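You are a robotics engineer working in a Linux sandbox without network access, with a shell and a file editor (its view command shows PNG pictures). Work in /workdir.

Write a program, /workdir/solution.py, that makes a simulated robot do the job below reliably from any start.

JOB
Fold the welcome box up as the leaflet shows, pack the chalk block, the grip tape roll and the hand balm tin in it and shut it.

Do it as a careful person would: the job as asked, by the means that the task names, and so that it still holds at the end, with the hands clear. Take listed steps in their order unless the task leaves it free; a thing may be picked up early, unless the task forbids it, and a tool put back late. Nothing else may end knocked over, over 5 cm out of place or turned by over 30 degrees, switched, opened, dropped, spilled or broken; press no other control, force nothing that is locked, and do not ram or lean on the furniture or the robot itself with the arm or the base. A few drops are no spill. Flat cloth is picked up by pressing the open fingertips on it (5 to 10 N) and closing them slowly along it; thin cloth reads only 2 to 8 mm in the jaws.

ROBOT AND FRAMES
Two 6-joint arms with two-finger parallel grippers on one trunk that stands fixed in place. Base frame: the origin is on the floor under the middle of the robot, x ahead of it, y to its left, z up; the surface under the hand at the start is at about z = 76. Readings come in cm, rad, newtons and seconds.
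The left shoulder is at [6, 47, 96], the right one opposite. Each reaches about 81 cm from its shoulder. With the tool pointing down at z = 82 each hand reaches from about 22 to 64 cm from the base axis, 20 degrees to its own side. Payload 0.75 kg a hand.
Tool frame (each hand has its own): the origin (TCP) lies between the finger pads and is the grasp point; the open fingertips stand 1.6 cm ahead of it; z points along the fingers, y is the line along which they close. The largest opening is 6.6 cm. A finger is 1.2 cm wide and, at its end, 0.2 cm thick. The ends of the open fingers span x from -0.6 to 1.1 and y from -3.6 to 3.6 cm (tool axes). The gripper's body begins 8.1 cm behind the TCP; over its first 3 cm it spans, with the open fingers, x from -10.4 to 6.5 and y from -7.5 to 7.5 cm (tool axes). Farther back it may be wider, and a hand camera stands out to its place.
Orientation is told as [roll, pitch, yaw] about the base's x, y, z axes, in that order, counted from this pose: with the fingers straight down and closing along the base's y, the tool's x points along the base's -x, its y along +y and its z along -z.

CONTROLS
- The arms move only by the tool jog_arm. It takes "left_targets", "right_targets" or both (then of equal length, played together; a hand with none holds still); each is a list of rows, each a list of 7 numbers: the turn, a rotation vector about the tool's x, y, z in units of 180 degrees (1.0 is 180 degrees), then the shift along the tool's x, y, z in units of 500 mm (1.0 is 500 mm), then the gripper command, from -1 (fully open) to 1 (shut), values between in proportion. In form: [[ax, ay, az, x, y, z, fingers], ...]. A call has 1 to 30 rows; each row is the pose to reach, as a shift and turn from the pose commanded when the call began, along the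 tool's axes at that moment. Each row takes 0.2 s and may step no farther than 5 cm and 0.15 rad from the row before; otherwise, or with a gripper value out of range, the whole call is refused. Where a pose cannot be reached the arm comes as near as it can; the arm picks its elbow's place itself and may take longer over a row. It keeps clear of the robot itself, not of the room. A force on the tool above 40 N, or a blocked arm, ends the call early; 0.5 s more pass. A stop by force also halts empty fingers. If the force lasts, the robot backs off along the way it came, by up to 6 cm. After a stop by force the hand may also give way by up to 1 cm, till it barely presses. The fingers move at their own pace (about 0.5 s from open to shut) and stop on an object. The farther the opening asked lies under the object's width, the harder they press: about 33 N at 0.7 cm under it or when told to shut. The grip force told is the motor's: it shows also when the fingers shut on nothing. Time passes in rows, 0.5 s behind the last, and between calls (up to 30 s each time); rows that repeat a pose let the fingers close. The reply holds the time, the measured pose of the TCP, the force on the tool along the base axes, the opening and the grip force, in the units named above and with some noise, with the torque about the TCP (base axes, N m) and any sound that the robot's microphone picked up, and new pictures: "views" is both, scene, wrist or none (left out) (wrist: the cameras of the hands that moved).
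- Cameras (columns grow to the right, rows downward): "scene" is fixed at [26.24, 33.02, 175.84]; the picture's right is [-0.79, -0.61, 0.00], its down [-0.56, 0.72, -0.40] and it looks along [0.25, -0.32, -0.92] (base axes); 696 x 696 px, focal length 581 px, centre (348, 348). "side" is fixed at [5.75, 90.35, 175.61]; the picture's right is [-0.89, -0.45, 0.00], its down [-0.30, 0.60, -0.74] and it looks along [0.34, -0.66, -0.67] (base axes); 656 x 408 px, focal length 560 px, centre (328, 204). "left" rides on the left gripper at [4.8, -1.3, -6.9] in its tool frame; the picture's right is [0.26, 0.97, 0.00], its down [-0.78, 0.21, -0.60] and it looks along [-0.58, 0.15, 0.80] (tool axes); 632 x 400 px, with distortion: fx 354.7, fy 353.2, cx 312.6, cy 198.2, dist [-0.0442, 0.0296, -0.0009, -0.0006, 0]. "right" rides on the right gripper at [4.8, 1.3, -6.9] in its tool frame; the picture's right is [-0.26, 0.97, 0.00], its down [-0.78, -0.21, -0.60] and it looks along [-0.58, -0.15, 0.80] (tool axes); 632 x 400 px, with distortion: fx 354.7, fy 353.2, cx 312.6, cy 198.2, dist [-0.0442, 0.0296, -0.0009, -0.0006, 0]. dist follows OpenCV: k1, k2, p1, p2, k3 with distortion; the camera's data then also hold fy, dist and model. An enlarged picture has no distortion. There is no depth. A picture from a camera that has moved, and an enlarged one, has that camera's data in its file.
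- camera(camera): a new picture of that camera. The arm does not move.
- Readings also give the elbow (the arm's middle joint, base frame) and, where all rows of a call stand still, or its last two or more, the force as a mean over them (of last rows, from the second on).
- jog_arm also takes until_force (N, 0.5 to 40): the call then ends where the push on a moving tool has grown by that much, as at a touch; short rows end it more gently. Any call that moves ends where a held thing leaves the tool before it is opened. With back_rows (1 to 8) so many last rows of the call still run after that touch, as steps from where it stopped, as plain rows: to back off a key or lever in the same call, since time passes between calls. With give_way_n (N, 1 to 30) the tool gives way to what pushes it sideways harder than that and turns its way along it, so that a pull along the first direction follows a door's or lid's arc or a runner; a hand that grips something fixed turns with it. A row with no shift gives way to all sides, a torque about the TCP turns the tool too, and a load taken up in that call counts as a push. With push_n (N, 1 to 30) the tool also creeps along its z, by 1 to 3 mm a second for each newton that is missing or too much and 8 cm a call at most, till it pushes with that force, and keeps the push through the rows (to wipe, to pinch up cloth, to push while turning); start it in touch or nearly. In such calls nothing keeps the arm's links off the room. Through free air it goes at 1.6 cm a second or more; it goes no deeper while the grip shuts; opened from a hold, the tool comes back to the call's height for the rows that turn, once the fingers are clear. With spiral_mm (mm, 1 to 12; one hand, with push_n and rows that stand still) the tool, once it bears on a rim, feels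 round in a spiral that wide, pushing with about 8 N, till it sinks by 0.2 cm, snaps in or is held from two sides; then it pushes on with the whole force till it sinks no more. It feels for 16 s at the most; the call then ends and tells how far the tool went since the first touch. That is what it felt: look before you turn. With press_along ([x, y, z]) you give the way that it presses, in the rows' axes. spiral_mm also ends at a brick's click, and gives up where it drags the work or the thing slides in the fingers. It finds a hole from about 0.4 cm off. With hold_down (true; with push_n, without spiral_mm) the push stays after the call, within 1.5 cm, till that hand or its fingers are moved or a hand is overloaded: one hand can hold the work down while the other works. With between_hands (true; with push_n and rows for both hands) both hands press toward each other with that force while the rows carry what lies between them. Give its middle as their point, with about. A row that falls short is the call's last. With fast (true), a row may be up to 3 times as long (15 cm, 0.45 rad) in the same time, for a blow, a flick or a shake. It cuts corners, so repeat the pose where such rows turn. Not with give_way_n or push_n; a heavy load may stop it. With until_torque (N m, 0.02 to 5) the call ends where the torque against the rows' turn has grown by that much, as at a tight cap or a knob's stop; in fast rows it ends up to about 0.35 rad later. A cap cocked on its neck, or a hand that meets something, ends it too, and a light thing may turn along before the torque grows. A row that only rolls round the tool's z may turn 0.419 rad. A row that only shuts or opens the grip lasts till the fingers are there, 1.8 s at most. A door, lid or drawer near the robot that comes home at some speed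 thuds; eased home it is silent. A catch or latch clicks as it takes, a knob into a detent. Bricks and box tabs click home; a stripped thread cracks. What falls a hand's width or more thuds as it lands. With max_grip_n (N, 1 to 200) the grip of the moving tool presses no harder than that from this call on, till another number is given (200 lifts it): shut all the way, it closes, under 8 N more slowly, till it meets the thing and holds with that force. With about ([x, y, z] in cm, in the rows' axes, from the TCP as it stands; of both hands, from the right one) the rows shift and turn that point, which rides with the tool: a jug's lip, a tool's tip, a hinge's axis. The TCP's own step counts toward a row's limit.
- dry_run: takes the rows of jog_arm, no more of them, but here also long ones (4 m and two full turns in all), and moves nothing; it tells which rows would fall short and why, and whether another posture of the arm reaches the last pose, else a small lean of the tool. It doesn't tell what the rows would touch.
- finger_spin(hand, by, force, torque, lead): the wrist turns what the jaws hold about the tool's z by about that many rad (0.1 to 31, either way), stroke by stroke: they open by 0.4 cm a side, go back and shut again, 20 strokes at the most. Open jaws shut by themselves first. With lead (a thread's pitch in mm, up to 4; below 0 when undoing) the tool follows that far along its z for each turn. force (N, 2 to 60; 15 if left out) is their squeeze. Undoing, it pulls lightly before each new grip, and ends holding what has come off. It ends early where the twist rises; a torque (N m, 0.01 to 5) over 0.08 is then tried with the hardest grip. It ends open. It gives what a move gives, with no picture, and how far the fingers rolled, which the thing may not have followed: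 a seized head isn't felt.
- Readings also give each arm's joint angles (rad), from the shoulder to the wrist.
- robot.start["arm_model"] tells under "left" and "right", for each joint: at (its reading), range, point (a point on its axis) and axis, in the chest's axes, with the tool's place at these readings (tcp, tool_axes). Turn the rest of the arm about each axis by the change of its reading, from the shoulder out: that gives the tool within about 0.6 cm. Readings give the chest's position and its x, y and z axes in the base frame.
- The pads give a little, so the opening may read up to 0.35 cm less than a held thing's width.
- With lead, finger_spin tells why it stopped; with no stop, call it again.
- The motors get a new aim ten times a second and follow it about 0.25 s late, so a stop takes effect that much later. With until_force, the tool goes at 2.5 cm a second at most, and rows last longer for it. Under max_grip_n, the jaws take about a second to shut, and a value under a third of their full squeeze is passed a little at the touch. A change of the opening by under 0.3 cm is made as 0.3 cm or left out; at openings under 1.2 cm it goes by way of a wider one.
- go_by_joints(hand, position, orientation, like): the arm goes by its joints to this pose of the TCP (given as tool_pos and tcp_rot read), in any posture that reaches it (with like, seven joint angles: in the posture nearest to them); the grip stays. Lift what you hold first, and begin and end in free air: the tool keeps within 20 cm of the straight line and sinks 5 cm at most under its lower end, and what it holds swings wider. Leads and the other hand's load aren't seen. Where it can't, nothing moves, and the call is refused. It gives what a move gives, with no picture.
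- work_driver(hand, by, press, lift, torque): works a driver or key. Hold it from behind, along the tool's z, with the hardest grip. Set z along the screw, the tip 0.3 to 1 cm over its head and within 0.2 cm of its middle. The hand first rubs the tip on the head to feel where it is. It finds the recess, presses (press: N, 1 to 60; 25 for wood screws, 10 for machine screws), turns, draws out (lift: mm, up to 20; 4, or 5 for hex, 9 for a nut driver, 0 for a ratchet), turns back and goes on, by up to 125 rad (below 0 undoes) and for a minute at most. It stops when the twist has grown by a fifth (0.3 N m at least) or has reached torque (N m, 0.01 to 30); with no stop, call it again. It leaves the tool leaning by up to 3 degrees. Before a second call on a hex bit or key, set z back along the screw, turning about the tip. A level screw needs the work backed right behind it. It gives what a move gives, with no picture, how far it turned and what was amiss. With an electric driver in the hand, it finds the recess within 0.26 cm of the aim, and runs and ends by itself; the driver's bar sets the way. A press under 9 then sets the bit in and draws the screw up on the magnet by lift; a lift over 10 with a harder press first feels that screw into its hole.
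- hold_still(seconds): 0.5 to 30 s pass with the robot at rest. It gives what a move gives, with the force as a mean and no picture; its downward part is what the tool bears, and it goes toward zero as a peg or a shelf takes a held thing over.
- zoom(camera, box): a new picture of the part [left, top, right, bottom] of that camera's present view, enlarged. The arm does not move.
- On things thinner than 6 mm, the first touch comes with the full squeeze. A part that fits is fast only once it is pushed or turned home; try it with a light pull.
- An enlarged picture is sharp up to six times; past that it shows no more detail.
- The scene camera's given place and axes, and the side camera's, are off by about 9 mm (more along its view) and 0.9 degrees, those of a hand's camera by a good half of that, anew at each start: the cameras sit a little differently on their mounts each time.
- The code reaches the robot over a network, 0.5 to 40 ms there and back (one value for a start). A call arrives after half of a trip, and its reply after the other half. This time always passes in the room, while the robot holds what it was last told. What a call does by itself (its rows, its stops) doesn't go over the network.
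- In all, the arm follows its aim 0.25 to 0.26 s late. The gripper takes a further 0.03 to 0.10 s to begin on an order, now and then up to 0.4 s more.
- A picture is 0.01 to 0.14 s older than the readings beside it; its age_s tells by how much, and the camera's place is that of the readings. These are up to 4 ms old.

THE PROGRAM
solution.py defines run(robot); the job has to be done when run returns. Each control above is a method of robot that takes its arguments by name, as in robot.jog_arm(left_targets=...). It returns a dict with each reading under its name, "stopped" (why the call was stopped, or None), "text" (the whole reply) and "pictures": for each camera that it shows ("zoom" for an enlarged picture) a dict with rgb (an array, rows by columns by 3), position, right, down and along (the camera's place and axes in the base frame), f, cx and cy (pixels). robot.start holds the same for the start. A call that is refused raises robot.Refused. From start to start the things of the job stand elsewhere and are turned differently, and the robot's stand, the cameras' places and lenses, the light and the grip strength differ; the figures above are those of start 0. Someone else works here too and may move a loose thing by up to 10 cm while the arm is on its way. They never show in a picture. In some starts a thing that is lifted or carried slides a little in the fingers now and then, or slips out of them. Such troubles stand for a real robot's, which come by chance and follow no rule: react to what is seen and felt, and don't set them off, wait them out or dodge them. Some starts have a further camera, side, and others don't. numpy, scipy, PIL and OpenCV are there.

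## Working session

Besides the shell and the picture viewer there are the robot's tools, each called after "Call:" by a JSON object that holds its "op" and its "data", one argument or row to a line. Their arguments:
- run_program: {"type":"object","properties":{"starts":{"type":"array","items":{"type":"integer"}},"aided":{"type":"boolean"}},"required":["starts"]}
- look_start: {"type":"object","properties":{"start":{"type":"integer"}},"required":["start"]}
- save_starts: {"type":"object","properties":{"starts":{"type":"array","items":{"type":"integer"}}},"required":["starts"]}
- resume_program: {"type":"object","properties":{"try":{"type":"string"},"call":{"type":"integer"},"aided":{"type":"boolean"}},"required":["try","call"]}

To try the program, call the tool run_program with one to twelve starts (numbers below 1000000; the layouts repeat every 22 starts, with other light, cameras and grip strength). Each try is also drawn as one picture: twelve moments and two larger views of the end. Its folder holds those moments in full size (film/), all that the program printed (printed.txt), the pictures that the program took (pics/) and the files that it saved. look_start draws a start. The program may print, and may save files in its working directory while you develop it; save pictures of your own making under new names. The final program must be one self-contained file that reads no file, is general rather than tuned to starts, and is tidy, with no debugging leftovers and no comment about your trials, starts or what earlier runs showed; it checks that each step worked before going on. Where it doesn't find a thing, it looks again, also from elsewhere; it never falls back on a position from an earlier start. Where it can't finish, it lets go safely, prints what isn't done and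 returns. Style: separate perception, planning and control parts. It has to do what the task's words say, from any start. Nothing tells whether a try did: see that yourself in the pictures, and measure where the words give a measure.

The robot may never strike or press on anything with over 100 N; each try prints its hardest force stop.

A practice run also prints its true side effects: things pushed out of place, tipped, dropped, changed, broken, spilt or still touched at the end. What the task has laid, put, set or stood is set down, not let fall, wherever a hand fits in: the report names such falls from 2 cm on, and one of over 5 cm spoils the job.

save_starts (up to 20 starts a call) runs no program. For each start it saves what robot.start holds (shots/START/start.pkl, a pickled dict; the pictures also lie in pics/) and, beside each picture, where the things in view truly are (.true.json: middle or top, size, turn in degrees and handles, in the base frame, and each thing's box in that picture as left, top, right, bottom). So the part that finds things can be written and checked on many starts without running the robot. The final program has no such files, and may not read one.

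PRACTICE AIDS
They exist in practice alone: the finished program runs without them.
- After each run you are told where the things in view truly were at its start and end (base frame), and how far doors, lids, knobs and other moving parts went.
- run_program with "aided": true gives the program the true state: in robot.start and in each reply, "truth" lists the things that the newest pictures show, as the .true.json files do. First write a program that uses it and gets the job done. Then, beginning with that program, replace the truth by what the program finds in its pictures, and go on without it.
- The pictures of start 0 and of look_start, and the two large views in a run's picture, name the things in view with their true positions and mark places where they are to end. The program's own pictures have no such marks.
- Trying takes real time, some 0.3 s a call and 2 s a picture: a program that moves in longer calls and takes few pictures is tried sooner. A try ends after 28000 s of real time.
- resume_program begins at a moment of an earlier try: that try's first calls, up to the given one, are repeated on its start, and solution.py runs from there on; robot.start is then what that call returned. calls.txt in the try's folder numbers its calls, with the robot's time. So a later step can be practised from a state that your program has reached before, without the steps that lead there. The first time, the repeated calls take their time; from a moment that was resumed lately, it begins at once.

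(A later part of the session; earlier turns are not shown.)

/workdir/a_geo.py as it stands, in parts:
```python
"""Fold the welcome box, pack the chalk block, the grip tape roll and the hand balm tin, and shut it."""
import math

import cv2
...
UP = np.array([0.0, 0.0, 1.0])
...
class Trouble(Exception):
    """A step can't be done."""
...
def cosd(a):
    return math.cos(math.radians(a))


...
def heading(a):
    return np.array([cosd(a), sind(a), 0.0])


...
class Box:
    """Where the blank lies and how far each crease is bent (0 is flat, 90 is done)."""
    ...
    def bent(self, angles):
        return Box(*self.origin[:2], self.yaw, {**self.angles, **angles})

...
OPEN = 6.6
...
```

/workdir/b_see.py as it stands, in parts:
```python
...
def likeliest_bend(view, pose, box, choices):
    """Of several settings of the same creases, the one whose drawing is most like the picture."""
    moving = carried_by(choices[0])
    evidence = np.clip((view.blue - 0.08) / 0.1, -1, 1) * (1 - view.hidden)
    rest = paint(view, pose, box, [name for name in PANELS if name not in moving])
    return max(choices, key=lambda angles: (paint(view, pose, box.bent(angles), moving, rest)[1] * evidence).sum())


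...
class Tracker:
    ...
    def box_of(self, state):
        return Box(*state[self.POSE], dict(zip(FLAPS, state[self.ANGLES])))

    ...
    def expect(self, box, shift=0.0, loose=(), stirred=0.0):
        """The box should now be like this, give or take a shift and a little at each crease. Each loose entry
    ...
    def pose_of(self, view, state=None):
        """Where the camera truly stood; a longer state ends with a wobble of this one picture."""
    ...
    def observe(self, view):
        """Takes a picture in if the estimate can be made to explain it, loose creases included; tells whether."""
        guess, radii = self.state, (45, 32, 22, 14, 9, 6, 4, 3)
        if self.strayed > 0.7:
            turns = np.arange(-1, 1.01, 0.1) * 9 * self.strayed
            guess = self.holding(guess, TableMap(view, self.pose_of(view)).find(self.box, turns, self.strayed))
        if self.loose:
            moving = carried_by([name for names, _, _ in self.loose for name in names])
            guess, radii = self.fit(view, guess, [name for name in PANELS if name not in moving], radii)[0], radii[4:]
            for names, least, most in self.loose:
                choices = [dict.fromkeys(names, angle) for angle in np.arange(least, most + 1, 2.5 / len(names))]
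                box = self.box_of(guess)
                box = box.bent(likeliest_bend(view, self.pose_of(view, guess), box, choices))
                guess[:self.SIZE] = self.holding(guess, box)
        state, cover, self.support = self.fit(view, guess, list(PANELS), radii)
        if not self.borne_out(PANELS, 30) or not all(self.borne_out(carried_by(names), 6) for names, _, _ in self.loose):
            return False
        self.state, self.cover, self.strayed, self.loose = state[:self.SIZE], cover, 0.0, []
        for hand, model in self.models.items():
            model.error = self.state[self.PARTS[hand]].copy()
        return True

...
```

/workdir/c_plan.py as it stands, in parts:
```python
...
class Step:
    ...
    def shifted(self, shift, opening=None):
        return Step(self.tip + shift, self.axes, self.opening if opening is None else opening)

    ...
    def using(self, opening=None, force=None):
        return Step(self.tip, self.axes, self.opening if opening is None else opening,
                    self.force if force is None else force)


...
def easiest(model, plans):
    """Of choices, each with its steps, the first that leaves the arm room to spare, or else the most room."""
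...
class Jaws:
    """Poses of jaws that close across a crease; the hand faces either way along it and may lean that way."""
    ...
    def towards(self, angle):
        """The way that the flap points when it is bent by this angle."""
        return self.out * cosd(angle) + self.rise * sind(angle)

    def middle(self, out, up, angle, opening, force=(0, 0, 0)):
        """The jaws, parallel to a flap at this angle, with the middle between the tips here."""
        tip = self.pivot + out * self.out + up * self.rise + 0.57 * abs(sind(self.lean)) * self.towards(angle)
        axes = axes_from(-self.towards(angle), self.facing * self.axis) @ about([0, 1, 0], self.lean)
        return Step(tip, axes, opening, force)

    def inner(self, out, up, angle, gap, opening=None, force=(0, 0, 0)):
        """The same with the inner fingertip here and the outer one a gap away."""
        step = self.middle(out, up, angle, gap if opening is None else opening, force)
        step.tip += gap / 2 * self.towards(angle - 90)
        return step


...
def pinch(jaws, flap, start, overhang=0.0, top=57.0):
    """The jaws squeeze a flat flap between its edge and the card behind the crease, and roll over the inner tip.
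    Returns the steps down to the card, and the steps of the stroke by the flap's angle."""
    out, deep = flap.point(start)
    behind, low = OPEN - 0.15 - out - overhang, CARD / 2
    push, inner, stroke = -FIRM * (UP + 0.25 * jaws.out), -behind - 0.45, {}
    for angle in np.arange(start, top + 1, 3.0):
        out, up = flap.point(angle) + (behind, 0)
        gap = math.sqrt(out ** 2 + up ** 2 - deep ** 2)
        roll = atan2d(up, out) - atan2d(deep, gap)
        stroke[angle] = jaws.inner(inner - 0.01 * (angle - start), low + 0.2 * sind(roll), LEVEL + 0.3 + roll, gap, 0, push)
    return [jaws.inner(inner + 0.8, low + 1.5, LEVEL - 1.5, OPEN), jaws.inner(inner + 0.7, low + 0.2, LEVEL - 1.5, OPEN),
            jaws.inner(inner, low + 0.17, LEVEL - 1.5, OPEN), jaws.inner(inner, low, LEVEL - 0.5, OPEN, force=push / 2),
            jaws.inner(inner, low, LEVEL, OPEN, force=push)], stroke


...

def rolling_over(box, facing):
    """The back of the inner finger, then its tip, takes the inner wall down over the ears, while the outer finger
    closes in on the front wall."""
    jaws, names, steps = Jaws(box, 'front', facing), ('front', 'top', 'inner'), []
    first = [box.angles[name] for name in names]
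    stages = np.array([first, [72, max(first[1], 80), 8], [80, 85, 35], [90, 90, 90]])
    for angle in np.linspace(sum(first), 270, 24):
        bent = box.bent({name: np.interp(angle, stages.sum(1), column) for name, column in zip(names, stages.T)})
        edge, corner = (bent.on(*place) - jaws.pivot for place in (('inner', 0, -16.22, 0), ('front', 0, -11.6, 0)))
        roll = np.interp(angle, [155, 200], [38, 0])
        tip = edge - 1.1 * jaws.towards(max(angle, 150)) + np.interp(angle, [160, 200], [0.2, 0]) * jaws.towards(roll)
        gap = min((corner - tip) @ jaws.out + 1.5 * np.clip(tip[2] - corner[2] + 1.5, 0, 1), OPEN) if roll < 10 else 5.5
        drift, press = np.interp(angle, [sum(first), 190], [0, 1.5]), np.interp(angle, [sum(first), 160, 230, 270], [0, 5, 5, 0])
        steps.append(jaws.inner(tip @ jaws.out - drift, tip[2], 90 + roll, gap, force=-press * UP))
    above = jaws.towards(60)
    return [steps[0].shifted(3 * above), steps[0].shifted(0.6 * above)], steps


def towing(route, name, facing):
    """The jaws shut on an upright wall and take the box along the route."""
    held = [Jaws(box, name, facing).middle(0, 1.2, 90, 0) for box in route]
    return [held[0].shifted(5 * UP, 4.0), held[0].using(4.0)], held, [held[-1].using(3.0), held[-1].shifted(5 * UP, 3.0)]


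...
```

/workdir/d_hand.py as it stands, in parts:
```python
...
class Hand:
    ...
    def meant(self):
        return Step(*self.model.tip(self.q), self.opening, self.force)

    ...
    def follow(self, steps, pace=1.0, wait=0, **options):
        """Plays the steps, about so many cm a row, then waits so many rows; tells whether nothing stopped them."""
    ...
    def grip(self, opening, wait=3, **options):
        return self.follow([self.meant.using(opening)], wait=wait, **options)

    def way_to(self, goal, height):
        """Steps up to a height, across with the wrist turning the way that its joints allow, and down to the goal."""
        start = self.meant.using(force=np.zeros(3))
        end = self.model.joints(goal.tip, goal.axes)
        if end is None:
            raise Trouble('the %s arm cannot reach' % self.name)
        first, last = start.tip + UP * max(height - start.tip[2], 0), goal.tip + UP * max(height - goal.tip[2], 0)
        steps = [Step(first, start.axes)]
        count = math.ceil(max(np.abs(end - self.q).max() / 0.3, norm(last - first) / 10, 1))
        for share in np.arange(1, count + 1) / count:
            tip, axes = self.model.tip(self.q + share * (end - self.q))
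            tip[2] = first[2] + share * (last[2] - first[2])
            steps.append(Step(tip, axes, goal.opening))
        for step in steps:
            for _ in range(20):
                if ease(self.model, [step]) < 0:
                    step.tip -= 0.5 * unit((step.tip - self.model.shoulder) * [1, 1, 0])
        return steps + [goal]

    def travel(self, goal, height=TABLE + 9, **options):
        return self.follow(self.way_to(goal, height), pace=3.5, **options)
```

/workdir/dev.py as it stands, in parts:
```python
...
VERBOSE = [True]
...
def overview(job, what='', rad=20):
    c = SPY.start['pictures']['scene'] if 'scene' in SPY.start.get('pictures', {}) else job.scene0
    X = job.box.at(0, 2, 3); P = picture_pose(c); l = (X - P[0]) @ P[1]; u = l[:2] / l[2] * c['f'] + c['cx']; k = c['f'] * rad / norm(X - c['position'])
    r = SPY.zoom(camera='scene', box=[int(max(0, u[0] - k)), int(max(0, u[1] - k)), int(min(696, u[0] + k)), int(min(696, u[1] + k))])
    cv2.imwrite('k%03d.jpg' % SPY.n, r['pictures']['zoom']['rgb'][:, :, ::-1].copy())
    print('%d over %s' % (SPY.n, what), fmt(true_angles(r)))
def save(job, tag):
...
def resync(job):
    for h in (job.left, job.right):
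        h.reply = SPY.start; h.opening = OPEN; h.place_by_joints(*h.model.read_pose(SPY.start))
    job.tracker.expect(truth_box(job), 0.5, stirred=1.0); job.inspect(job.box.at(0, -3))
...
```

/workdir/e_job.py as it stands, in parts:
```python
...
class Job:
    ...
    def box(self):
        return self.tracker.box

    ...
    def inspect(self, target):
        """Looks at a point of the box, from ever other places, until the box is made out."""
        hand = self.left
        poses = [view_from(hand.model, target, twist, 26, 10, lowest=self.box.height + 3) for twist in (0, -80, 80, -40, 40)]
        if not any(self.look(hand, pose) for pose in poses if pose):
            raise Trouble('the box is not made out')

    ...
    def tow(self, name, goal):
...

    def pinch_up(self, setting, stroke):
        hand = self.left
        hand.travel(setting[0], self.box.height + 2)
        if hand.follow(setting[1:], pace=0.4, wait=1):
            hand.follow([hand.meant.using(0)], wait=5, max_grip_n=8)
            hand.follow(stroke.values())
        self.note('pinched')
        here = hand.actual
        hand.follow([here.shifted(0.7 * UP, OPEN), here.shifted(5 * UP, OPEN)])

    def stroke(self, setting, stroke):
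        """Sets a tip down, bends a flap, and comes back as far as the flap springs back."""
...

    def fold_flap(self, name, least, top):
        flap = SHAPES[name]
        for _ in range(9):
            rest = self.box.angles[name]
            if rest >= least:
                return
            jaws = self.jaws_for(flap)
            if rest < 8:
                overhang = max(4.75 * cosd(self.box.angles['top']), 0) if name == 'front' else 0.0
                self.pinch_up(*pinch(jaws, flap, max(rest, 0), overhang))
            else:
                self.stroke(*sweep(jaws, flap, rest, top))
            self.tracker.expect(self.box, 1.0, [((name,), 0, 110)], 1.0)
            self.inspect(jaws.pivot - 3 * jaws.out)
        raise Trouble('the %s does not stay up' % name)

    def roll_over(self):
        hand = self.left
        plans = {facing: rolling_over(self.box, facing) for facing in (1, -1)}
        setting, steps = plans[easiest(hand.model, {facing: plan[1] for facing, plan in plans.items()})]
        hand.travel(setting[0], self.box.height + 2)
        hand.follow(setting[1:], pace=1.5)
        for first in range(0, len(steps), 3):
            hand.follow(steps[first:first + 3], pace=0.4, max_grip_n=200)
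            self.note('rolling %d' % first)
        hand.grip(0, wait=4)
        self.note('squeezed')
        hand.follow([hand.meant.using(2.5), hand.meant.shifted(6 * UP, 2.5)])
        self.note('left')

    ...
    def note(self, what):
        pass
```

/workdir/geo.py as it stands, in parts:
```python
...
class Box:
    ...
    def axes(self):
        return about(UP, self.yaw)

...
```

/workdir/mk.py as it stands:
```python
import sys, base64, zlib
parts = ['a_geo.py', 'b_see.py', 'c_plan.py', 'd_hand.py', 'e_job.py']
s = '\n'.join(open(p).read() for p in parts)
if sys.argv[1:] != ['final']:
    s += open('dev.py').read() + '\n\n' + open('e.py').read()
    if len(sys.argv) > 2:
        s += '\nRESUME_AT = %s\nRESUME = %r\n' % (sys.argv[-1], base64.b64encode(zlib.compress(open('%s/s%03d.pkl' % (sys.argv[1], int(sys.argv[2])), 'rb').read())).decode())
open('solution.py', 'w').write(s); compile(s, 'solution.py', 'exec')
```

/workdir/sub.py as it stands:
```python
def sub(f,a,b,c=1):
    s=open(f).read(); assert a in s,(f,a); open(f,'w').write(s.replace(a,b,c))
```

```bash
cd /workdir && python3 - <<'E'
from sub import sub
sub('c_plan.py',"LEVEL + 0.3 + roll, gap, 0, push)","LEVEL + 0.3 + roll, gap, force=push)")
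s=open('e_job.py').read()
a=s.index("    def pinch_up("); b=s.index("    def fold_flap(")
s=s[:a]+'''    def stroke(self, setting, stroke, pinching=False):
        """Sets a tip down, bends a flap, and comes back as far as the flap springs back."""
        hand, steps = self.left, list(stroke.values())
        hand.travel(setting[0], self.box.height + 2)
        if pinching:
            whole = (hand.follow(setting[1:], pace=0.4, wait=1) and hand.grip(0, wait=5, max_grip_n=8)
                     and hand.follow([step.using(0) for step in steps]))
        else:
            whole = (hand.follow(setting[1:2], pace=1.5) and hand.follow(setting[2:] + steps[:1], pace=0.5, wait=2, max_grip_n=8)
                     and hand.follow([step for angle, step in stroke.items() if angle < 100] or steps[:1], pace=0.5)
                     and hand.follow([step for angle, step in stroke.items() if angle >= 100] or steps[-1:], pace=0.5, wait=1,
                                     max_grip_n=20))
        self.note('bent to %.0f' % max(stroke))
        if whole:
            back = [step.using(force=step.force / 3) for angle, step in stroke.items() if angle > 0.55 * max(stroke) - 12]
            hand.follow(back[::-2])
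        hand.let_go(min(hand.gap + 0.8, OPEN))

'''+s[b:]
s=s.replace("self.pinch_up(*pinch(jaws, flap, max(rest, 0), overhang))","self.stroke(*pinch(jaws, flap, max(rest, 0), overhang), pinching=True)")
s=s.replace("""        hand.follow([hand.meant.using(2.5), hand.meant.shifted(6 * UP, 2.5)])
""","""        hand.let_go(2.5)
""")
open('e_job.py','w').write(s)
sub('d_hand.py',"""    def way_to(self""","""    def let_go(self, opening, distance=6.0):
        \"\"\"Eases off, opens, and draws the fingers out along their length, even if a stop comes between.\"\"\"
        here = self.actual
        eased = here.shifted((0.2 + abs(here.axes[2, 1]) * (opening - self.gap) / 2) * UP)
        for _ in range(4):
            if self.follow([eased, eased.using(opening)], wait=1) and self.follow(
                    [eased.shifted(-distance * here.axes[:, 2], opening)], pace=1.5):
                return
        raise Trouble('the %s hand is stuck' % self.name)

    def way_to(self""")
E
cat > e.py <<'E'
def trial(job):
    VERBOSE[0]=False
    job.fold_flap('front',42,92); save(job,'front'); overview(job)
    job.roll_over(); overview(job)
E
python3 mk.py runs/038_start0 205
```

```text
(no output)
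```

Call:
{"op": "resume_program", "data": {
  "try": "runs/038_start0",
  "call": 205,
  "aided": true
}}

```text
start 0: the program ran to its end; ended at 626 s after 59 calls; force stops 1, the hardest at 49 N; side effects: none; picture: runs/039_start0/film.png
truly, at the start (base frame, cm): welcome box middle [43.4, 12.1, 76.1], turned -54.0 degrees; chalk block middle [54.4, -19.2, 78.3], turned 165.0 degrees; welcome box inside top [43.6, 12.2, 76.3], turned -54.0 degrees; grip tape roll middle [45.9, -16.3, 78.1], turned 161.0 degrees; hand balm tin middle [37.3, -13.4, 78.1], turned 161.0 degrees; welcome box left front ear middle [29.4, 15.1, 76.1], turned to -0.0 degrees (shut 90.0, open 0.0); welcome box inner wall middle [31.9, 3.6, 76.1], turned to 0.0 degrees (shut 90.0, open 0.0); welcome box wall top middle [33.9, 5.1, 76.1], turned to 0.0 degrees (shut 90.0, open 0.0); goods board middle [45.9, -16.3, 76.4], turned 161.0 degrees; welcome box front wall middle [35.9, 6.6, 76.1], turned to -0.0 degrees (shut 90.0, open 0.0); welcome box right front ear middle [42.1, -2.3, 76.1], turned to -0.0 degrees (shut 90.0, open 0.0); welcome box left side middle [37.0, 20.8, 76.1], turned to 0.0 degrees (shut 90.0, open 0.0); table box left latch middle [58.7, -32.7, 87.9], turned to 148.0 degrees (shut 0.0, open 150.0); welcome box right side middle [49.8, 3.4, 76.1], turned to -0.0 degrees (shut 90.0, open 0.0); welcome box left back ear middle [44.5, 26.3, 76.1], turned to 0.0 degrees (shut 90.0, open 0.0); welcome box back wall middle [51.0, 17.6, 76.1], turned to -0.0 degrees (shut 90.0, open 0.0)
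truly, at the end (base frame, cm): welcome box middle [43.4, 33.3, 76.1], turned 1.0 degrees; chalk block middle [54.4, -19.2, 78.3], turned 165.0 degrees; welcome box inside top [43.4, 33.4, 76.3], turned 1.0 degrees; grip tape roll middle [45.9, -16.3, 78.1], turned 161.0 degrees; hand balm tin middle [37.3, -13.4, 78.1], turned 161.0 degrees; welcome box inner wall middle [43.5, 25.1, 81.6], turned to 1.1 degrees (shut 90.0, open 0.0); welcome box wall top middle [43.5, 23.6, 79.7], turned to 77.9 degrees (shut 90.0, open 0.0); welcome box front wall middle [43.5, 24.7, 77.8], turned to 50.3 degrees (shut 90.0, open 0.0); welcome box right front ear middle [50.3, 26.0, 79.0], turned to 79.5 degrees (shut 90.0, open 0.0); welcome box left front ear middle [36.8, 25.7, 78.9], turned to 76.9 degrees (shut 90.0, open 0.0); welcome box left side middle [34.2, 33.2, 78.2], turned to 74.2 degrees (shut 90.0, open 0.0); welcome box right side middle [52.8, 33.4, 78.2], turned to 71.5 degrees (shut 90.0, open 0.0); welcome box right back ear middle [50.4, 40.6, 78.9], turned to 79.0 degrees (shut 90.0, open 0.0); welcome box left back ear middle [36.4, 40.6, 78.8], turned to 74.5 degrees (shut 90.0, open 0.0); welcome box back wall middle [43.3, 42.6, 76.1], turned to -0.0 degrees (shut 90.0, open 0.0); teal t-shirt middle [34.8, -63.5, 79.0], its own corners (two of the hem, then the upper outer ends) [[27.1, -61.5, 76.2], [33.7, -66.4, 76.5], [33.6, -72.1, 76.1], [29.3, -54.6, 76.1]], the middle of its top edge [44.7, -66.0, 76.9], 18% lying open
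truly, parts that move: welcome box left front ear turns from 90 (shut) to 0 (open) degrees: -0 at the start, -0 to 134.1 on the way, 76.9 at the end; welcome box inner wall turns from 90 (shut) to 0 (open) degrees: 0 at the start, -0.2 to 7.3 on the way, 1.1 at the end; welcome box wall top turns from 90 (shut) to 0 (open) degrees: 0 at the start, 0 to 119.3 on the way, 77.9 at the end; welcome box front wall turns from 90 (shut) to 0 (open) degrees: -0 at the start, -0.5 to 94 on the way, 50.3 at the end; welcome box right front ear turns from 90 (shut) to 0 (open) degrees: -0 at the start, -0 to 138.4 on the way, 79.5 at the end; welcome box left side turns from 90 (shut) to 0 (open) degrees: 0 at the start, 0 to 91.7 on the way, 74.2 at the end; table box left latch turns from 0 (shut) to 150 (open) degrees: 148 at the start, 148 to 148 on the way, 148 at the end; welcome box right side turns from 90 (shut) to 0 (open) degrees: -0 at the start, -0 to 91.9 on the way, 71.5 at the end
```

```bash
cd /workdir && cut -c1-220 runs/039_start0/log.txt
```

```text
210 note bent to 57 [42.1, 28.5, 76.1] -1.0 0 front=62 top=88 rfe=94 lfe=91 rs=71 ls=74 rbe=79 lbe=75
215 t552 see left ok [160 169] [42.9 29.2 -0.4] front=21 top=77 inner=2 ls=75 lfe=77 lbe=75 rs=72 rfe=79 rbe=80 | true [42.2, 29.3] 0.0  inner=2 lfe=77 ls=74 top=77 front=21 rfe=80 lbe=75 rs=71 rbe=79
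221 note bent to 80 [42.2, 29.3, 76.1] 0.0 0 front=84 top=65 rfe=104 lfe=102 rs=71 ls=73 rbe=79 lbe=75
226 t572 see left FAIL [151 222] [42.9 29.2 -0.4] front=21? top=77 inner=2 ls=75 lfe=77 lbe=75 rs=72 rfe=79 rbe=80 | true [42.2, 29.8] 0.0  lfe=77 top=65 ls=73 front=42 rfe=80 lbe=75 rs=71 rbe=79
228 t576 see left ok [ 97 120] [42.9 29.8 -0.6] front=30 top=76 inner=2 ls=74 lfe=76 lbe=75 rs=70 rfe=80 rbe=80 | true [42.2, 29.8] 0.0  top=65 lfe=77 ls=73 lbe=75 rfe=80 rbe=79 front=42 rs=71
234 note bent to 92 [42.2, 29.8, 76.1] 0.0 0 front=94 top=57 lfe=114 rfe=115 ls=73 rs=72 rbe=79 lbe=75
239 t600 see left ok [241 255] [43.1 30.3 -0.3] front=44 top=68 inner=2 ls=73 lfe=74 lbe=77 rs=71 rfe=77 rbe=81 | true [42.3, 30.2] 0.0  lfe=77 top=63 ls=73 front=50 rfe=80 lbe=75 rs=72 rbe=79
== SAVED 239 front
240 over  lfe=77 top=63 ls=73 front=50 rfe=80 lbe=75 rs=72 rbe=79
244 note rolling 0 [42.2, 30.4, 76.1] 0.0 0 top=81 front=51 rfe=80 lfe=77 rs=72 ls=73 rbe=79 lbe=75
246 note rolling 3 [42.2, 30.8, 76.1] 0.0 0 inner=2 top=86 front=63 rfe=94 lfe=92 rs=72 ls=74 rbe=79 lbe=75
248 note rolling 6 [42.3, 30.8, 76.1] 0.0 0 inner=4 top=88 front=81 rfe=124 lfe=121 rs=81 ls=82 rbe=79 lbe=75
250 note rolling 9 [42.3, 30.8, 76.1] 0.0 0 top=90 inner=4 front=89 rfe=138 lfe=134 rs=92 ls=92 rbe=79 lbe=75
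252 note rolling 12 [42.5, 30.4, 76.1] 0.0 0 inner=4 top=91 front=88 rfe=138 lfe=133 rs=92 ls=92 rbe=79 lbe=75
  >> 253 stopped in row 3 (left hand): the force on the tool passed its limit at 49 N (the readings are from after the stop); the commanded pose is now the measured one
254 note rolling 15 [42.5, 30.6, 76.1] 0.0 0 inner=4 top=92 front=86 rfe=136 lfe=129 rs=92 ls=91 rbe=79 lbe=75
256 note rolling 18 [43.0, 30.7, 76.1] 0.0 0 top=97 front=84 rfe=129 lfe=121 rs=92 ls=91 rbe=79 lbe=75
258 note rolling 21 [43.1, 30.6, 76.2] 0.0 0 top=98 front=84 rfe=128 lfe=118 rs=92 ls=91 rbe=79 lbe=75
260 note squeezed [43.2, 30.3, 76.2] 0.0 0 top=98 front=83 rfe=126 lfe=116 rs=91 ls=91 rbe=79 lbe=74
263 note left [43.4, 33.3, 76.1] 1.0 0 top=78 front=50 rfe=80 lfe=77 ls=74 rs=72 rbe=79 lbe=74
264 over  top=78 front=50 rfe=80 lfe=77 ls=74 rs=72 rbe=79 lbe=74
```

```bash
cd /workdir
python3 - <<'E'
from sub import sub
sub('c_plan.py',"def rolling_over(",'''def hooking(jaws, start):
    """The jaws hold the inner wall and turn it over while they press it down, so that its own crease gives
    rather than the one before it. Returns the steps up to the hold, and those of the stroke by the wall's angle."""
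    def holding(angle):
        out, up, _ = 0.67 * heading(min(angle, 50)) + 1.7 * heading(angle)
        return jaws.middle(out, up, angle, 0, -np.interp(angle, [60, 90], [0, 12]) * UP)

    first = max(start, 50)
    out, up, _ = 3.55 * heading(start) - 1.2 * heading(first)
    around = jaws.middle(out, up, first, 2.4)
    return [around.shifted(4.5 * jaws.towards(first)), around], {angle: holding(angle) for angle in np.linspace(first, 138, 12)}


def rolling_over(''')
sub('c_plan.py',"stages = np.array([first, [72, max(first[1], 80), 8], [80, 85, 35], [90, 90, 90]])","stages = np.array([first, [63, 61, 58], [76, 74, 72], [90, 90, 90]])")
s=open('b_see.py').read()
a=s.index("            for names, least, most in self.loose:\n                choices"); b=s.index("        state, cover, self.support = self.fit")
s=s[:a]+'''            ranges = [np.arange(least, most + 1, 2.5 * len(self.loose) / len(names)) for names, least, most in self.loose]
            choices = [{name: angle for (names, _, _), angle in zip(self.loose, angles) for name in names}
                       for angles in itertools.product(*ranges)]
            box = self.box_of(guess)
            guess[:self.SIZE] = self.holding(guess, box.bent(likeliest_bend(view, self.pose_of(view, guess), box, choices)))
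'''+s[b:]
open('b_see.py','w').write(s)
sub('a_geo.py',"import math\n","import itertools\nimport math\n")
sub('e_job.py',"""            self.tracker.expect(self.box, 1.0, [((name,), 0, 110)], 1.0)
            self.inspect(jaws.pivot - 3 * jaws.out)
        raise Trouble('the %s does not stay up' % name)
""","""            self.tracker.expect(self.box, 1.0, [((name,), 0, 110)] + [(('top', 'inner'), 20, 55)] * (name == 'front'), 1.0)
            self.inspect(jaws.pivot - 3 * jaws.out)
        raise Trouble('the %s does not stay up' % name)

    def hook_inner(self):
        hand, start = self.left, self.box.angles['top'] + self.box.angles['inner']
        stances = [Jaws(self.box, 'top', facing, lean) for lean in (0, -12, 12, -24, 24) for facing in (1, -1)]
        jaws = easiest(hand.model, {jaws: hooking(jaws, start)[1].values() for jaws in stances})
        setting, stroke = hooking(jaws, start)
        steps = list(stroke.values())
        hand.travel(setting[0], self.box.height + 2)
        whole = hand.follow(setting[1:], wait=1) and hand.follow(steps[:1], wait=4, max_grip_n=200)
        self.note('held')
        whole = whole and hand.follow(steps[1:7], wait=1)
        self.note('half')
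        whole = whole and hand.follow(steps[7:], wait=2)
        self.note('hooked')
        if whole:
            hand.follow([step.using(force=step.force / 4) for angle, step in stroke.items() if angle > 80][::-1])
        hand.let_go(3.0)
        self.tracker.expect(self.box, 1.0, [(('top', 'inner'), 10, 60)], 1.0)
        self.inspect(jaws.pivot - 3 * jaws.out)
""")
E
cat > e.py <<'E'
def trial(job):
    VERBOSE[0]=False
    resync(job)
    job.hook_inner()
    job.tow('right side',Box(43,28,0))
    job.tow('left side',Box(43,28,0)); save(job,'top')
    job.fold_flap('front',42,92); save(job,'front'); overview(job)
    job.roll_over(); overview(job)
E
python3 mk.py runs/036_start0 137 163
```

```text
(no output)
```

Call:
{"op": "resume_program", "data": {
  "try": "runs/036_start0",
  "call": 163,
  "aided": true
}}

```text
start 0: the program ran to its end; ended at 633 s after 108 calls; force stops 2, the hardest at 40 N; side effects: none; picture: runs/040_start0/film.png
truly, at the start (base frame, cm): welcome box middle [43.4, 12.1, 76.1], turned -54.0 degrees; chalk block middle [54.4, -19.2, 78.3], turned 165.0 degrees; welcome box inside top [43.6, 12.2, 76.3], turned -54.0 degrees; grip tape roll middle [45.9, -16.3, 78.1], turned 161.0 degrees; hand balm tin middle [37.3, -13.4, 78.1], turned 161.0 degrees; welcome box left front ear middle [29.4, 15.1, 76.1], turned to -0.0 degrees (shut 90.0, open 0.0); welcome box inner wall middle [31.9, 3.6, 76.1], turned to 0.0 degrees (shut 90.0, open 0.0); welcome box wall top middle [33.9, 5.1, 76.1], turned to 0.0 degrees (shut 90.0, open 0.0); goods board middle [45.9, -16.3, 76.4], turned 161.0 degrees; welcome box front wall middle [35.9, 6.6, 76.1], turned to -0.0 degrees (shut 90.0, open 0.0);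 welcome box right front ear middle [42.1, -2.3, 76.1], turned to -0.0 degrees (shut 90.0, open 0.0); welcome box left side middle [37.0, 20.8, 76.1], turned to 0.0 degrees (shut 90.0, open 0.0); table box left latch middle [58.7, -32.7, 87.9], turned to 148.0 degrees (shut 0.0, open 150.0); welcome box right side middle [49.8, 3.4, 76.1], turned to -0.0 degrees (shut 90.0, open 0.0); welcome box left back ear middle [44.5, 26.3, 76.1], turned to 0.0 degrees (shut 90.0, open 0.0); welcome box back wall middle [51.0, 17.6, 76.1], turned to -0.0 degrees (shut 90.0, open 0.0)
truly, at the end (base frame, cm): welcome box middle [43.2, 42.1, 76.2], turned 1.0 degrees; chalk block middle [54.4, -19.2, 78.3], turned 165.0 degrees; welcome box inside top [43.2, 42.2, 76.3], turned 1.0 degrees; grip tape roll middle [45.9, -16.3, 78.1], turned 161.0 degrees; hand balm tin middle [37.3, -13.4, 78.1], turned 161.0 degrees; welcome box inner wall middle [43.4, 31.5, 81.1], turned to 1.6 degrees (shut 90.0, open 0.0); welcome box wall top middle [43.4, 31.2, 78.7], turned to 64.6 degrees (shut 90.0, open 0.0); welcome box front wall middle [43.4, 33.0, 77.3], turned to 30.9 degrees (shut 90.0, open 0.0); welcome box left front ear middle [36.6, 34.5, 79.0], turned to 76.7 degrees (shut 90.0, open 0.0); welcome box right front ear middle [51.5, 34.9, 79.5], turned to 79.2 degrees (shut 90.0, open 0.0); welcome box left side middle [33.9, 41.9, 78.2], turned to 72.4 degrees (shut 90.0, open 0.0); welcome box right side middle [53.3, 42.3, 77.8], turned to 47.3 degrees (shut 90.0, open 0.0); welcome box right back ear middle [51.4, 49.5, 79.4], turned to 78.9 degrees (shut 90.0, open 0.0); welcome box left back ear middle [36.0, 49.4, 78.9], turned to 74.5 degrees (shut 90.0, open 0.0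); welcome box back wall middle [43.0, 51.4, 76.2], turned to -0.3 degrees (shut 90.0, open 0.0); teal t-shirt middle [34.8, -63.5, 79.0], its own corners (two of the hem, then the upper outer ends) [[27.1, -61.5, 76.2], [33.7, -66.4, 76.5], [33.6, -72.1, 76.1], [29.3, -54.6, 76.1]], the middle of its top edge [44.7, -66.0, 76.9], 18% lying open
truly, parts that move: welcome box left front ear turns from 90 (shut) to 0 (open) degrees: -0 at the start, -0 to 97.4 on the way, 76.7 at the end; welcome box inner wall turns from 90 (shut) to 0 (open) degrees: 0 at the start, -1.5 to 14.9 on the way, 1.6 at the end; welcome box wall top turns from 90 (shut) to 0 (open) degrees: 0 at the start, 0 to 133.9 on the way, 64.6 at the end; welcome box front wall turns from 90 (shut) to 0 (open) degrees: -0 at the start, -0.4 to 81.5 on the way, 30.9 at the end; welcome box right front ear turns from 90 (shut) to 0 (open) degrees: -0 at the start, -0.9 to 149.1 on the way, 79.2 at the end; welcome box left side turns from 90 (shut) to 0 (open) degrees: 0 at the start, 0 to 90.3 on the way, 72.4 at the end; table box left latch turns from 0 (shut) to 150 (open) degrees: 148 at the start, 148 to 148 on the way, 148 at the end; welcome box right side turns from 90 (shut) to 0 (open) degrees: -0 at the start, -0 to 70.9 on the way, 47.3 at the end
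```

```bash
cd /workdir && cut -c1-220 runs/040_start0/log.txt
```

```text
169 t434 see left ok [136 137] [44.  36.4 -1.7] top=31 ls=69 lfe=76 lbe=75 rs=62 rfe=79 rbe=79 | true [43.2, 36.6] -2.0  lfe=76 ls=68 lbe=75 rfe=78 top=31 rs=61 rbe=79
173 note held [43.1, 36.5, 76.2] -1.0 0 inner=5 top=45 rfe=78 lfe=76 rs=61 ls=68 rbe=79 lbe=75
175 note half [43.0, 36.5, 76.2] -1.0 0 inner=14 top=83 rfe=78 lfe=76 rs=61 ls=68 rbe=79 lbe=75
177 note hooked [43.1, 36.4, 76.1] -1.0 0 inner=5 top=134 rfe=84 lfe=84 rs=61 ls=68 rbe=79 lbe=75
182 t457 see left ok [162 168] [44.  36.1 -1.3] top=44? inner=32? ls=69 lfe=77 lbe=75 rs=61 rfe=79 rbe=80 | true [43.2, 36.2] -1.0  lfe=77 inner=2 top=70 ls=68 rfe=80 lbe=75 rs=61 rbe=79
190 t481 see left ok [ 86 126] [ 41.5  31.9 -19.5] top=44? inner=33? ls=66 lfe=78 lbe=76 rs=55 rfe=80 rbe=80 | true [40.5, 32.1] -19.0  lfe=77 ls=68 lbe=75 inner=2 rfe=79 top=70 rbe=79 rs=43
198 t502 see left ok [139 154] [42.9 28.  -0.4] top=47? inner=27? ls=71 lfe=79 lbe=77 rs=47 rfe=79 rbe=80 | true [42.1, 28.0] 0.0  lbe=75 ls=74 lfe=77 rbe=79 rfe=79 inner=2 rs=44 top=70
== SAVED 198 top
  >> 202 stopped in row 13 (left hand): the force on the tool passed its limit at 40 N (the readings are from after the stop); the commanded pose is now the measured one
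203 note bent to 57 [42.3, 28.5, 76.2] -1.0 0 front=32 inner=2 top=92 lfe=77 rfe=81 ls=74 rs=44 lbe=75 rbe=79
207 t524 see left FAIL [ 84 159] [42.9 28.  -0.4] top=47? inner=27? ls=71 lfe=79 lbe=77 rs=47 rfe=79 rbe=80 | true [42.4, 30.1] 0.0  lfe=76 inner=2 ls=74 top=71 front=13 rfe=79 lbe=75 rs=44 rbe=79
209 t529 see left ok [115 117] [43.3 30.1 -0.7] front=18 top=40? inner=33? ls=73 lfe=77 lbe=76 rs=46 rfe=79 rbe=80 | true [42.4, 30.1] 0.0  inner=2 lfe=76 rfe=79 ls=74 front=13 lbe=75 top=71 rbe=79 rs=44
215 note bent to 76 [42.3, 30.3, 76.1] -1.0 0 front=70 top=68 inner=2 lfe=84 rfe=100 ls=72 rs=44 lbe=75 rbe=79
220 t552 see left FAIL [ 43 139] [43.3 30.1 -0.7] front=18? top=40? inner=33? ls=73 lfe=77 lbe=76 rs=46 rfe=79 rbe=80 | true [42.5, 32.2] 0.0  inner=2 lfe=77 top=70 front=32 ls=72 rfe=79 lbe=75 rs=44 rbe=79
222 t557 see left ok [107 109] [43.3 32.1 -0.4] front=37? top=43? inner=27? ls=71 lfe=77 lbe=76 rs=46 rfe=79 rbe=80 | true [42.5, 32.2] 0.0  inner=2 lfe=77 top=70 rfe=79 ls=72 front=32 lbe=75 rbe=79 rs=44
228 note bent to 92 [42.5, 32.6, 76.1] -1.0 0 front=77 top=62 inner=2 lfe=92 rfe=104 ls=70 rs=45 lbe=75 rbe=79
233 t581 see left FAIL [ 60 141] [43.3 32.1 -0.4] front=37? top=43? inner=27? ls=71 lfe=77 lbe=76 rs=46 rfe=79 rbe=80 | true [42.7, 34.5] 0.0  inner=2 lfe=77 top=62 front=40 ls=70 rfe=79 lbe=75 rs=45 rbe=79
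235 t586 see left ok [104 109] [43.5 34.5 -0.3] front=42? top=40? inner=25? ls=70 lfe=77 lbe=76 rs=46 rfe=79 rbe=80 | true [42.7, 34.5] 0.0  inner=2 top=62 lfe=77 rfe=79 front=40 ls=70 lbe=75 rbe=79 rs=45
241 note bent to 92 [42.7, 34.8, 76.1] 0.0 0 front=82 top=59 inner=2 lfe=97 rfe=106 ls=70 rs=47 lbe=75 rbe=79
246 t608 see left ok [195 208] [43.8 36.4  0.2] front=48 top=38? inner=19? ls=70 lfe=77 lbe=75 rs=47 rfe=79 rbe=80 | true [42.9, 36.5] 0.0  lfe=77 top=59 front=44 ls=70 rfe=80 lbe=75 rs=47 rbe=79
== SAVED 246 front
247 over  lfe=77 top=59 front=44 ls=70 rfe=80 lbe=75 rs=47 rbe=79
251 note rolling 0 [42.9, 36.5, 76.1] 0.0 0 top=59 front=44 rfe=80 lfe=77 ls=70 rs=47 rbe=79 lbe=75
253 note rolling 3 [42.9, 36.5, 76.1] 0.0 0 top=59 front=44 lfe=77 rfe=80 ls=70 rs=47 rbe=79 lbe=75
255 note rolling 6 [42.9, 36.5, 76.1] 0.0 0 top=59 front=44 lfe=77 rfe=80 ls=70 rs=47 rbe=79 lbe=75
257 note rolling 9 [42.9, 36.5, 76.1] 0.0 0 inner=2 top=61 front=44 lfe=77 rfe=79 ls=70 rs=47 lbe=75 rbe=79
259 note rolling 12 [43.0, 37.1, 76.2] 0.0 0 inner=4 top=103 front=31 lfe=80 rfe=90 ls=71 rs=47 rbe=79 lbe=75
261 note rolling 15 [42.7, 39.7, 76.2] 2.0 0 inner=5 top=110 front=16 lfe=77 rfe=80 ls=72 rs=47 rbe=79 lbe=74
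263 note rolling 18 [42.6, 41.4, 76.2] 2.0 0 inner=3 top=75 front=22 lfe=77 rfe=79 ls=72 rs=47 lbe=74 rbe=79
265 note rolling 21 [42.7, 42.0, 76.2] 2.0 0 inner=3 top=70 front=19 lfe=77 rfe=79 ls=72 rs=47 lbe=74 rbe=79
267 note squeezed [43.0, 42.3, 76.2] 1.0 0 inner=2 top=70 front=18 lfe=77 rfe=79 ls=72 rs=47 lbe=74 rbe=79
270 note left [43.2, 42.1, 76.2] 1.0 0 inner=2 top=65 front=31 lfe=77 rfe=79 ls=72 rs=47 rbe=79 lbe=74
271 over  inner=2 top=65 front=31 lfe=77 rfe=79 ls=72 rs=47 rbe=79 lbe=74
```

```bash
cd /workdir
python3 - <<'E'
from sub import sub
s=open('c_plan.py').read()
a=s.index("def hooking("); b=s.index("def rolling_over(")
s=s[:a]+'''def hooking(jaws, start):
    """The jaws hold the inner wall and stand it up while they press the soft strip before it flat, so that its own
    crease gives; then they let the strip rise. Returns the steps up to the hold, and those of the stroke."""
    def holding(strip, angle, press):
        out, up, _ = 0.67 * heading(strip) + 1.3 * heading(angle)
        return jaws.middle(out, up, angle, 0, -press * UP)

    first = max(start, 52)
    out, up, _ = 3.3 * heading(start) - 1.4 * heading(first)
    around = jaws.middle(out, up, first, 2.2)
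    stages = [(first, first, 0), (5, first, 15), (5, 75, 20), (10, 98, 20), (45, 98, 3), (90, 138, 2), (45, 90, 0)]
    return [around.shifted(4.5 * jaws.towards(first)), around], [holding(*stage) for stage in stages]


'''+s[b:]
s=s.replace("""    return [held[0].shifted(5 * UP, 4.0), held[0].using(4.0)], held,""","""    around = Jaws(route[0], name, facing).middle(2.15 * cosd(route[0].angles[name]), 1.4, 90, 5.0)
    return [around.shifted(5 * UP), around], held,""")
open('c_plan.py','w').write(s)
s=open('e_job.py').read()
a=s.index("        jaws = easiest(hand.model, {jaws: hooking"); b=s.index("        hand.let_go(3.0)")
s=s[:a]+'''        jaws = easiest(hand.model, {jaws: hooking(jaws, start)[1] for jaws in stances})
        setting, steps = hooking(jaws, start)
        hand.travel(setting[0], self.box.height + 2)
        whole = hand.follow(setting[1:], wait=1) and hand.follow(steps[:1], wait=4, max_grip_n=200)
        for step in steps[1:]:
            whole = whole and hand.follow([step], pace=0.5, wait=1)
            self.note('hook')
'''+s[b:]
open('e_job.py','w').write(s)
E
cat > e.py <<'E'
def trial(job):
    resync(job)
    job.hook_inner()
    VERBOSE[0]=False
    job.tow('right side',Box(43,28,0))
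    job.tow('left side',Box(43,28,0)); save(job,'top')
    job.fold_flap('front',42,92); save(job,'front'); overview(job)
    job.roll_over(); overview(job)
E
python3 mk.py runs/036_start0 137 163
```

```text
(no output)
```

Call:
{"op": "resume_program", "data": {
  "try": "runs/036_start0",
  "call": 163,
  "aided": true
}}

```text
start 0: the program ran to its end; ended at 553 s after 59 calls; force stops 1, the hardest at 42 N; side effects: welcome front is still touched; picture: runs/041_start0/film.png
truly, at the start (base frame, cm): welcome box middle [43.4, 12.1, 76.1], turned -54.0 degrees; chalk block middle [54.4, -19.2, 78.3], turned 165.0 degrees; welcome box inside top [43.6, 12.2, 76.3], turned -54.0 degrees; grip tape roll middle [45.9, -16.3, 78.1], turned 161.0 degrees; hand balm tin middle [37.3, -13.4, 78.1], turned 161.0 degrees; welcome box left front ear middle [29.4, 15.1, 76.1], turned to -0.0 degrees (shut 90.0, open 0.0); welcome box inner wall middle [31.9, 3.6, 76.1], turned to 0.0 degrees (shut 90.0, open 0.0); welcome box wall top middle [33.9, 5.1, 76.1], turned to 0.0 degrees (shut 90.0, open 0.0); goods board middle [45.9, -16.3, 76.4], turned 161.0 degrees; welcome box front wall middle [35.9, 6.6, 76.1], turned to -0.0 degrees (shut 90.0, open 0.0); welcome box right front ear middle [42.1, -2.3, 76.1], turned to -0.0 degrees (shut 90.0, open 0.0); welcome box left side middle [37.0, 20.8, 76.1], turned to 0.0 degrees (shut 90.0, open 0.0); table box left latch middle [58.7, -32.7, 87.9], turned to 148.0 degrees (shut 0.0, open 150.0); welcome box right side middle [49.8, 3.4, 76.1], turned to -0.0 degrees (shut 90.0, open 0.0); welcome box left back ear middle [44.5, 26.3, 76.1], turned to 0.0 degrees (shut 90.0, open 0.0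); welcome box back wall middle [51.0, 17.6, 76.1], turned to -0.0 degrees (shut 90.0, open 0.0)
truly, at the end (base frame, cm): welcome box middle [39.4, 29.9, 98.8], turned 2.0 degrees; chalk block middle [54.4, -19.2, 78.3], turned 165.0 degrees; welcome box inside top [39.5, 29.9, 99.0], turned 2.0 degrees; grip tape roll middle [45.9, -16.3, 78.1], turned 161.0 degrees; hand balm tin middle [37.3, -13.4, 78.1], turned 161.0 degrees; welcome box inner wall middle [37.2, 20.9, 91.2], turned to 31.3 degrees (shut 90.0, open 0.0); welcome box front wall middle [37.2, 24.4, 91.6], turned to -2.9 degrees (shut 90.0, open 0.0); welcome box wall top middle [36.7, 22.9, 89.9], turned to 63.4 degrees (shut 90.0, open 0.0); welcome box right front ear middle [44.8, 23.4, 92.6], turned to 78.5 degrees (shut 90.0, open 0.0); welcome box left front ear middle [31.8, 23.0, 96.7], turned to 76.0 degrees (shut 90.0, open 0.0); welcome box right side middle [48.7, 28.6, 97.0], turned to 70.8 degrees (shut 90.0, open 0.0); welcome box left side middle [31.0, 28.0, 102.8], turned to 73.6 degrees (shut 90.0, open 0.0); welcome box right back ear middle [48.4, 32.3, 103.7], turned to 79.3 degrees (shut 90.0, open 0.0); welcome box left back ear middle [35.1, 32.1, 108.2], turned to 74.7 degrees (shut 90.0, open 0.0); welcome box back wall middle [41.6, 35.6, 105.9], turned to -0.5 degrees (shut 90.0, open 0.0); welcome box lid middle [43.6, 40.9, 112.6], turned to 0.1 degrees (shut 90.0, open 0.0)
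truly, parts that move: welcome box left front ear turns from 90 (shut) to 0 (open) degrees: -0 at the start, -0 to 95.3 on the way, 76 at the end; welcome box inner wall turns from 90 (shut) to 0 (open) degrees: 0 at the start, -0.4 to 66.9 on the way, 31.3 at the end; welcome box wall top turns from 90 (shut) to 0 (open) degrees: 0 at the start, 0 to 122.3 on the way, 63.4 at the end; welcome box front wall turns from 90 (shut) to 0 (open) degrees: -0 at the start, -5.5 to 1.4 on the way, -2.9 at the end; welcome box right front ear turns from 90 (shut) to 0 (open) degrees: -0 at the start, -0 to 95.3 on the way, 78.5 at the end; welcome box left side turns from 90 (shut) to 0 (open) degrees: 0 at the start, 0 to 89.5 on the way, 73.6 at the end; table box left latch turns from 0 (shut) to 150 (open) degrees: 148 at the start, 148 to 148 on the way, 148 at the end; welcome box right side turns from 90 (shut) to 0 (open) degrees: -0 at the start, -0 to 89.7 on the way, 70.8 at the end
```

```bash
cd /workdir && cut -c1-170 runs/041_start0/log.txt
```

```text
169 t434 see left ok [138 139] [44.  36.4 -1.7] top=31 ls=69 lfe=76 lbe=75 rs=62 rfe=79 rbe=79 | true [43.2, 36.6] -2.0  lfe=76 ls=68 lbe=75 rfe=78 top=31 rs=61 rbe=79
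   171 l lag [-0.06 -0.18  0.15] F [7.4, -11.7, 9.8] w 2.02 gf 0.0
   172 l lag [ 0.11 -0.04  0.  ] F [11.5, -13.4, -5.3] w 0.18 gf 32.8
   173 l lag [ 0.14 -0.14  0.15] F [-7.6, 5.8, 32.3] w 0.29 gf 33.0
174 note hook [43.1, 36.4, 76.2] -1.0 0 inner=14 top=32 lfe=76 rfe=78 rs=61 ls=68 rbe=79 lbe=75
   175 l lag [ 0.13 -0.11  0.27] F [7.2, -6.6, 29.2] w 0.29 gf 33.0
176 note hook [43.1, 36.4, 76.2] -1.0 0 inner=27 top=42 lfe=76 rfe=78 rs=61 ls=68 rbe=79 lbe=75
   177 l lag [ 0.12 -0.12  0.11] F [9.2, -4.6, 25.7] w 0.18 gf 33.5
178 note hook [43.2, 36.4, 76.2] -1.0 0 inner=67 top=31 lfe=76 rfe=78 rs=61 ls=68 rbe=79 lbe=75
   179 l lag [-0.   -0.04 -0.06] F [8.7, -6.1, -3.9] w 0.18 gf 32.9
180 note hook [43.2, 36.5, 76.2] -1.0 0 inner=49 top=49 lfe=76 rfe=78 rs=61 ls=68 rbe=79 lbe=75
   181 l lag [-0.05 -0.03 -0.02] F [2.6, -2.7, 6.9] w 0.18 gf 33.0
182 note hook [43.2, 36.8, 76.2] -2.0 0 inner=60 top=78 lfe=76 rfe=78 rs=61 ls=68 rbe=79 lbe=75
   183 l lag [ 0.04 -0.08  0.03] F [-11.0, 7.5, 2.7] w 0.18 gf 33.0
184 note hook [43.2, 36.5, 76.2] -1.0 0 inner=39 top=50 rfe=78 lfe=76 rs=61 ls=68 rbe=79 lbe=75
   185 l lag [-0.11  0.   -0.12] F [6.4, -4.5, -6.6] w 2.99 gf 0.1
   186 l lag [ 0.03 -0.07 -0.04] F [-0.1, 0.0, -7.3] w 2.99 gf 0.0
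188 t461 see left ok [158 159] [44.  36.4 -1.6] top=36? inner=38? ls=69 lfe=77 lbe=74 rs=61 rfe=78 rbe=80 | true [43.2, 36.5] -2.0  lfe=76 inner=31 top=42 ls=68 rfe=78 lb
196 t486 see left ok [164 164] [42.9 27.9 -0. ] top=36? inner=37? ls=69 lfe=77 lbe=75 rs=71 rfe=78 rbe=80 | true [42.1, 28.0] 0.0  lbe=75 ls=68 lfe=76 rbe=79 rs=72 rfe=78
204 t503 see left ok [159 168] [43. 28. -0.] top=35? inner=37? ls=73 lfe=78 lbe=75 rs=72 rfe=78 rbe=80 | true [42.1, 28.1] 0.0  lbe=75 ls=74 lfe=76 rbe=79 rs=71 rfe=78 in
== SAVED 204 top
  >> 208 stopped in row 19 (left hand): the force on the tool passed its limit at 42 N (the readings are from after the stop); the commanded pose is now the measured one
209 note bent to 57 [42.4, 28.7, 76.4] 0.0 2 inner=46 top=122 rfe=95 lfe=95 rs=71 ls=74 rbe=79 lbe=75 back=2
213 t527 see left FAIL [ 26 172] [43. 28. -0.] top=35? inner=37? ls=73 lfe=78 lbe=75 rs=72 rfe=78 rbe=80 | true [43.2, 32.0] -33.0 tilt47 inner=31 front=-5 top=64 rfe=79 
215 t533 see left FAIL [ 13 122] [43. 28. -0.] top=35? inner=37? ls=73 lfe=78 lbe=75 rs=72 rfe=78 rbe=80 | true [49.2, 24.6] -113.0 tilt56 inner=31 front=-3 top=64 rfe=79
  >> 217 the left forearm leant on something, up to 4 N
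218 t541 see left FAIL [  8 233] [43. 28. -0.] top=35? inner=37? ls=73 lfe=78 lbe=75 rs=72 rfe=78 rbe=80 | true [35.9, 27.0] 39.0 tilt51 inner=31 front=-4 top=63 rfe=79 l
220 t548 see left FAIL [ 14 188] [43. 28. -0.] top=35? inner=37? ls=73 lfe=78 lbe=75 rs=72 rfe=78 rbe=80 | true [47.4, 27.7] -78.0 tilt57 inner=31 front=-3 top=63 rfe=79 
222 t553 see left FAIL [ 18 174] [43. 28. -0.] top=35? inner=37? ls=73 lfe=78 lbe=75 rs=72 rfe=78 rbe=80 | true [39.4, 29.9] 2.0 tilt56 inner=31 front=-3 top=63 rfe=78 lf
Traceback (most recent call last):
  File "solution.py", line 1253, in run
    try: trial(job)
         ~~~~~^^^^^
  File "solution.py", line 1289, in trial
    job.fold_flap('front',42,92); save(job,'front'); overview(job)
    ~~~~~~~~~~~~~^^^^^^^^^^^^^^^
  File "solution.py", line 1125, in fold_flap
    self.inspect(jaws.pivot - 3 * jaws.out)
    ~~~~~~~~~~~~^^^^^^^^^^^^^^^^^^^^^^^^^^^
  File "solution.py", line 1279, in inspect
    _inspect(self, *a, **k); save(self, None)
    ~~~~~~~~^^^^^^^^^^^^^^^
  File "solution.py", line 1059, in inspect
    raise Trouble('the box is not made out')
<run_path>.Trouble: the box is not made out
```

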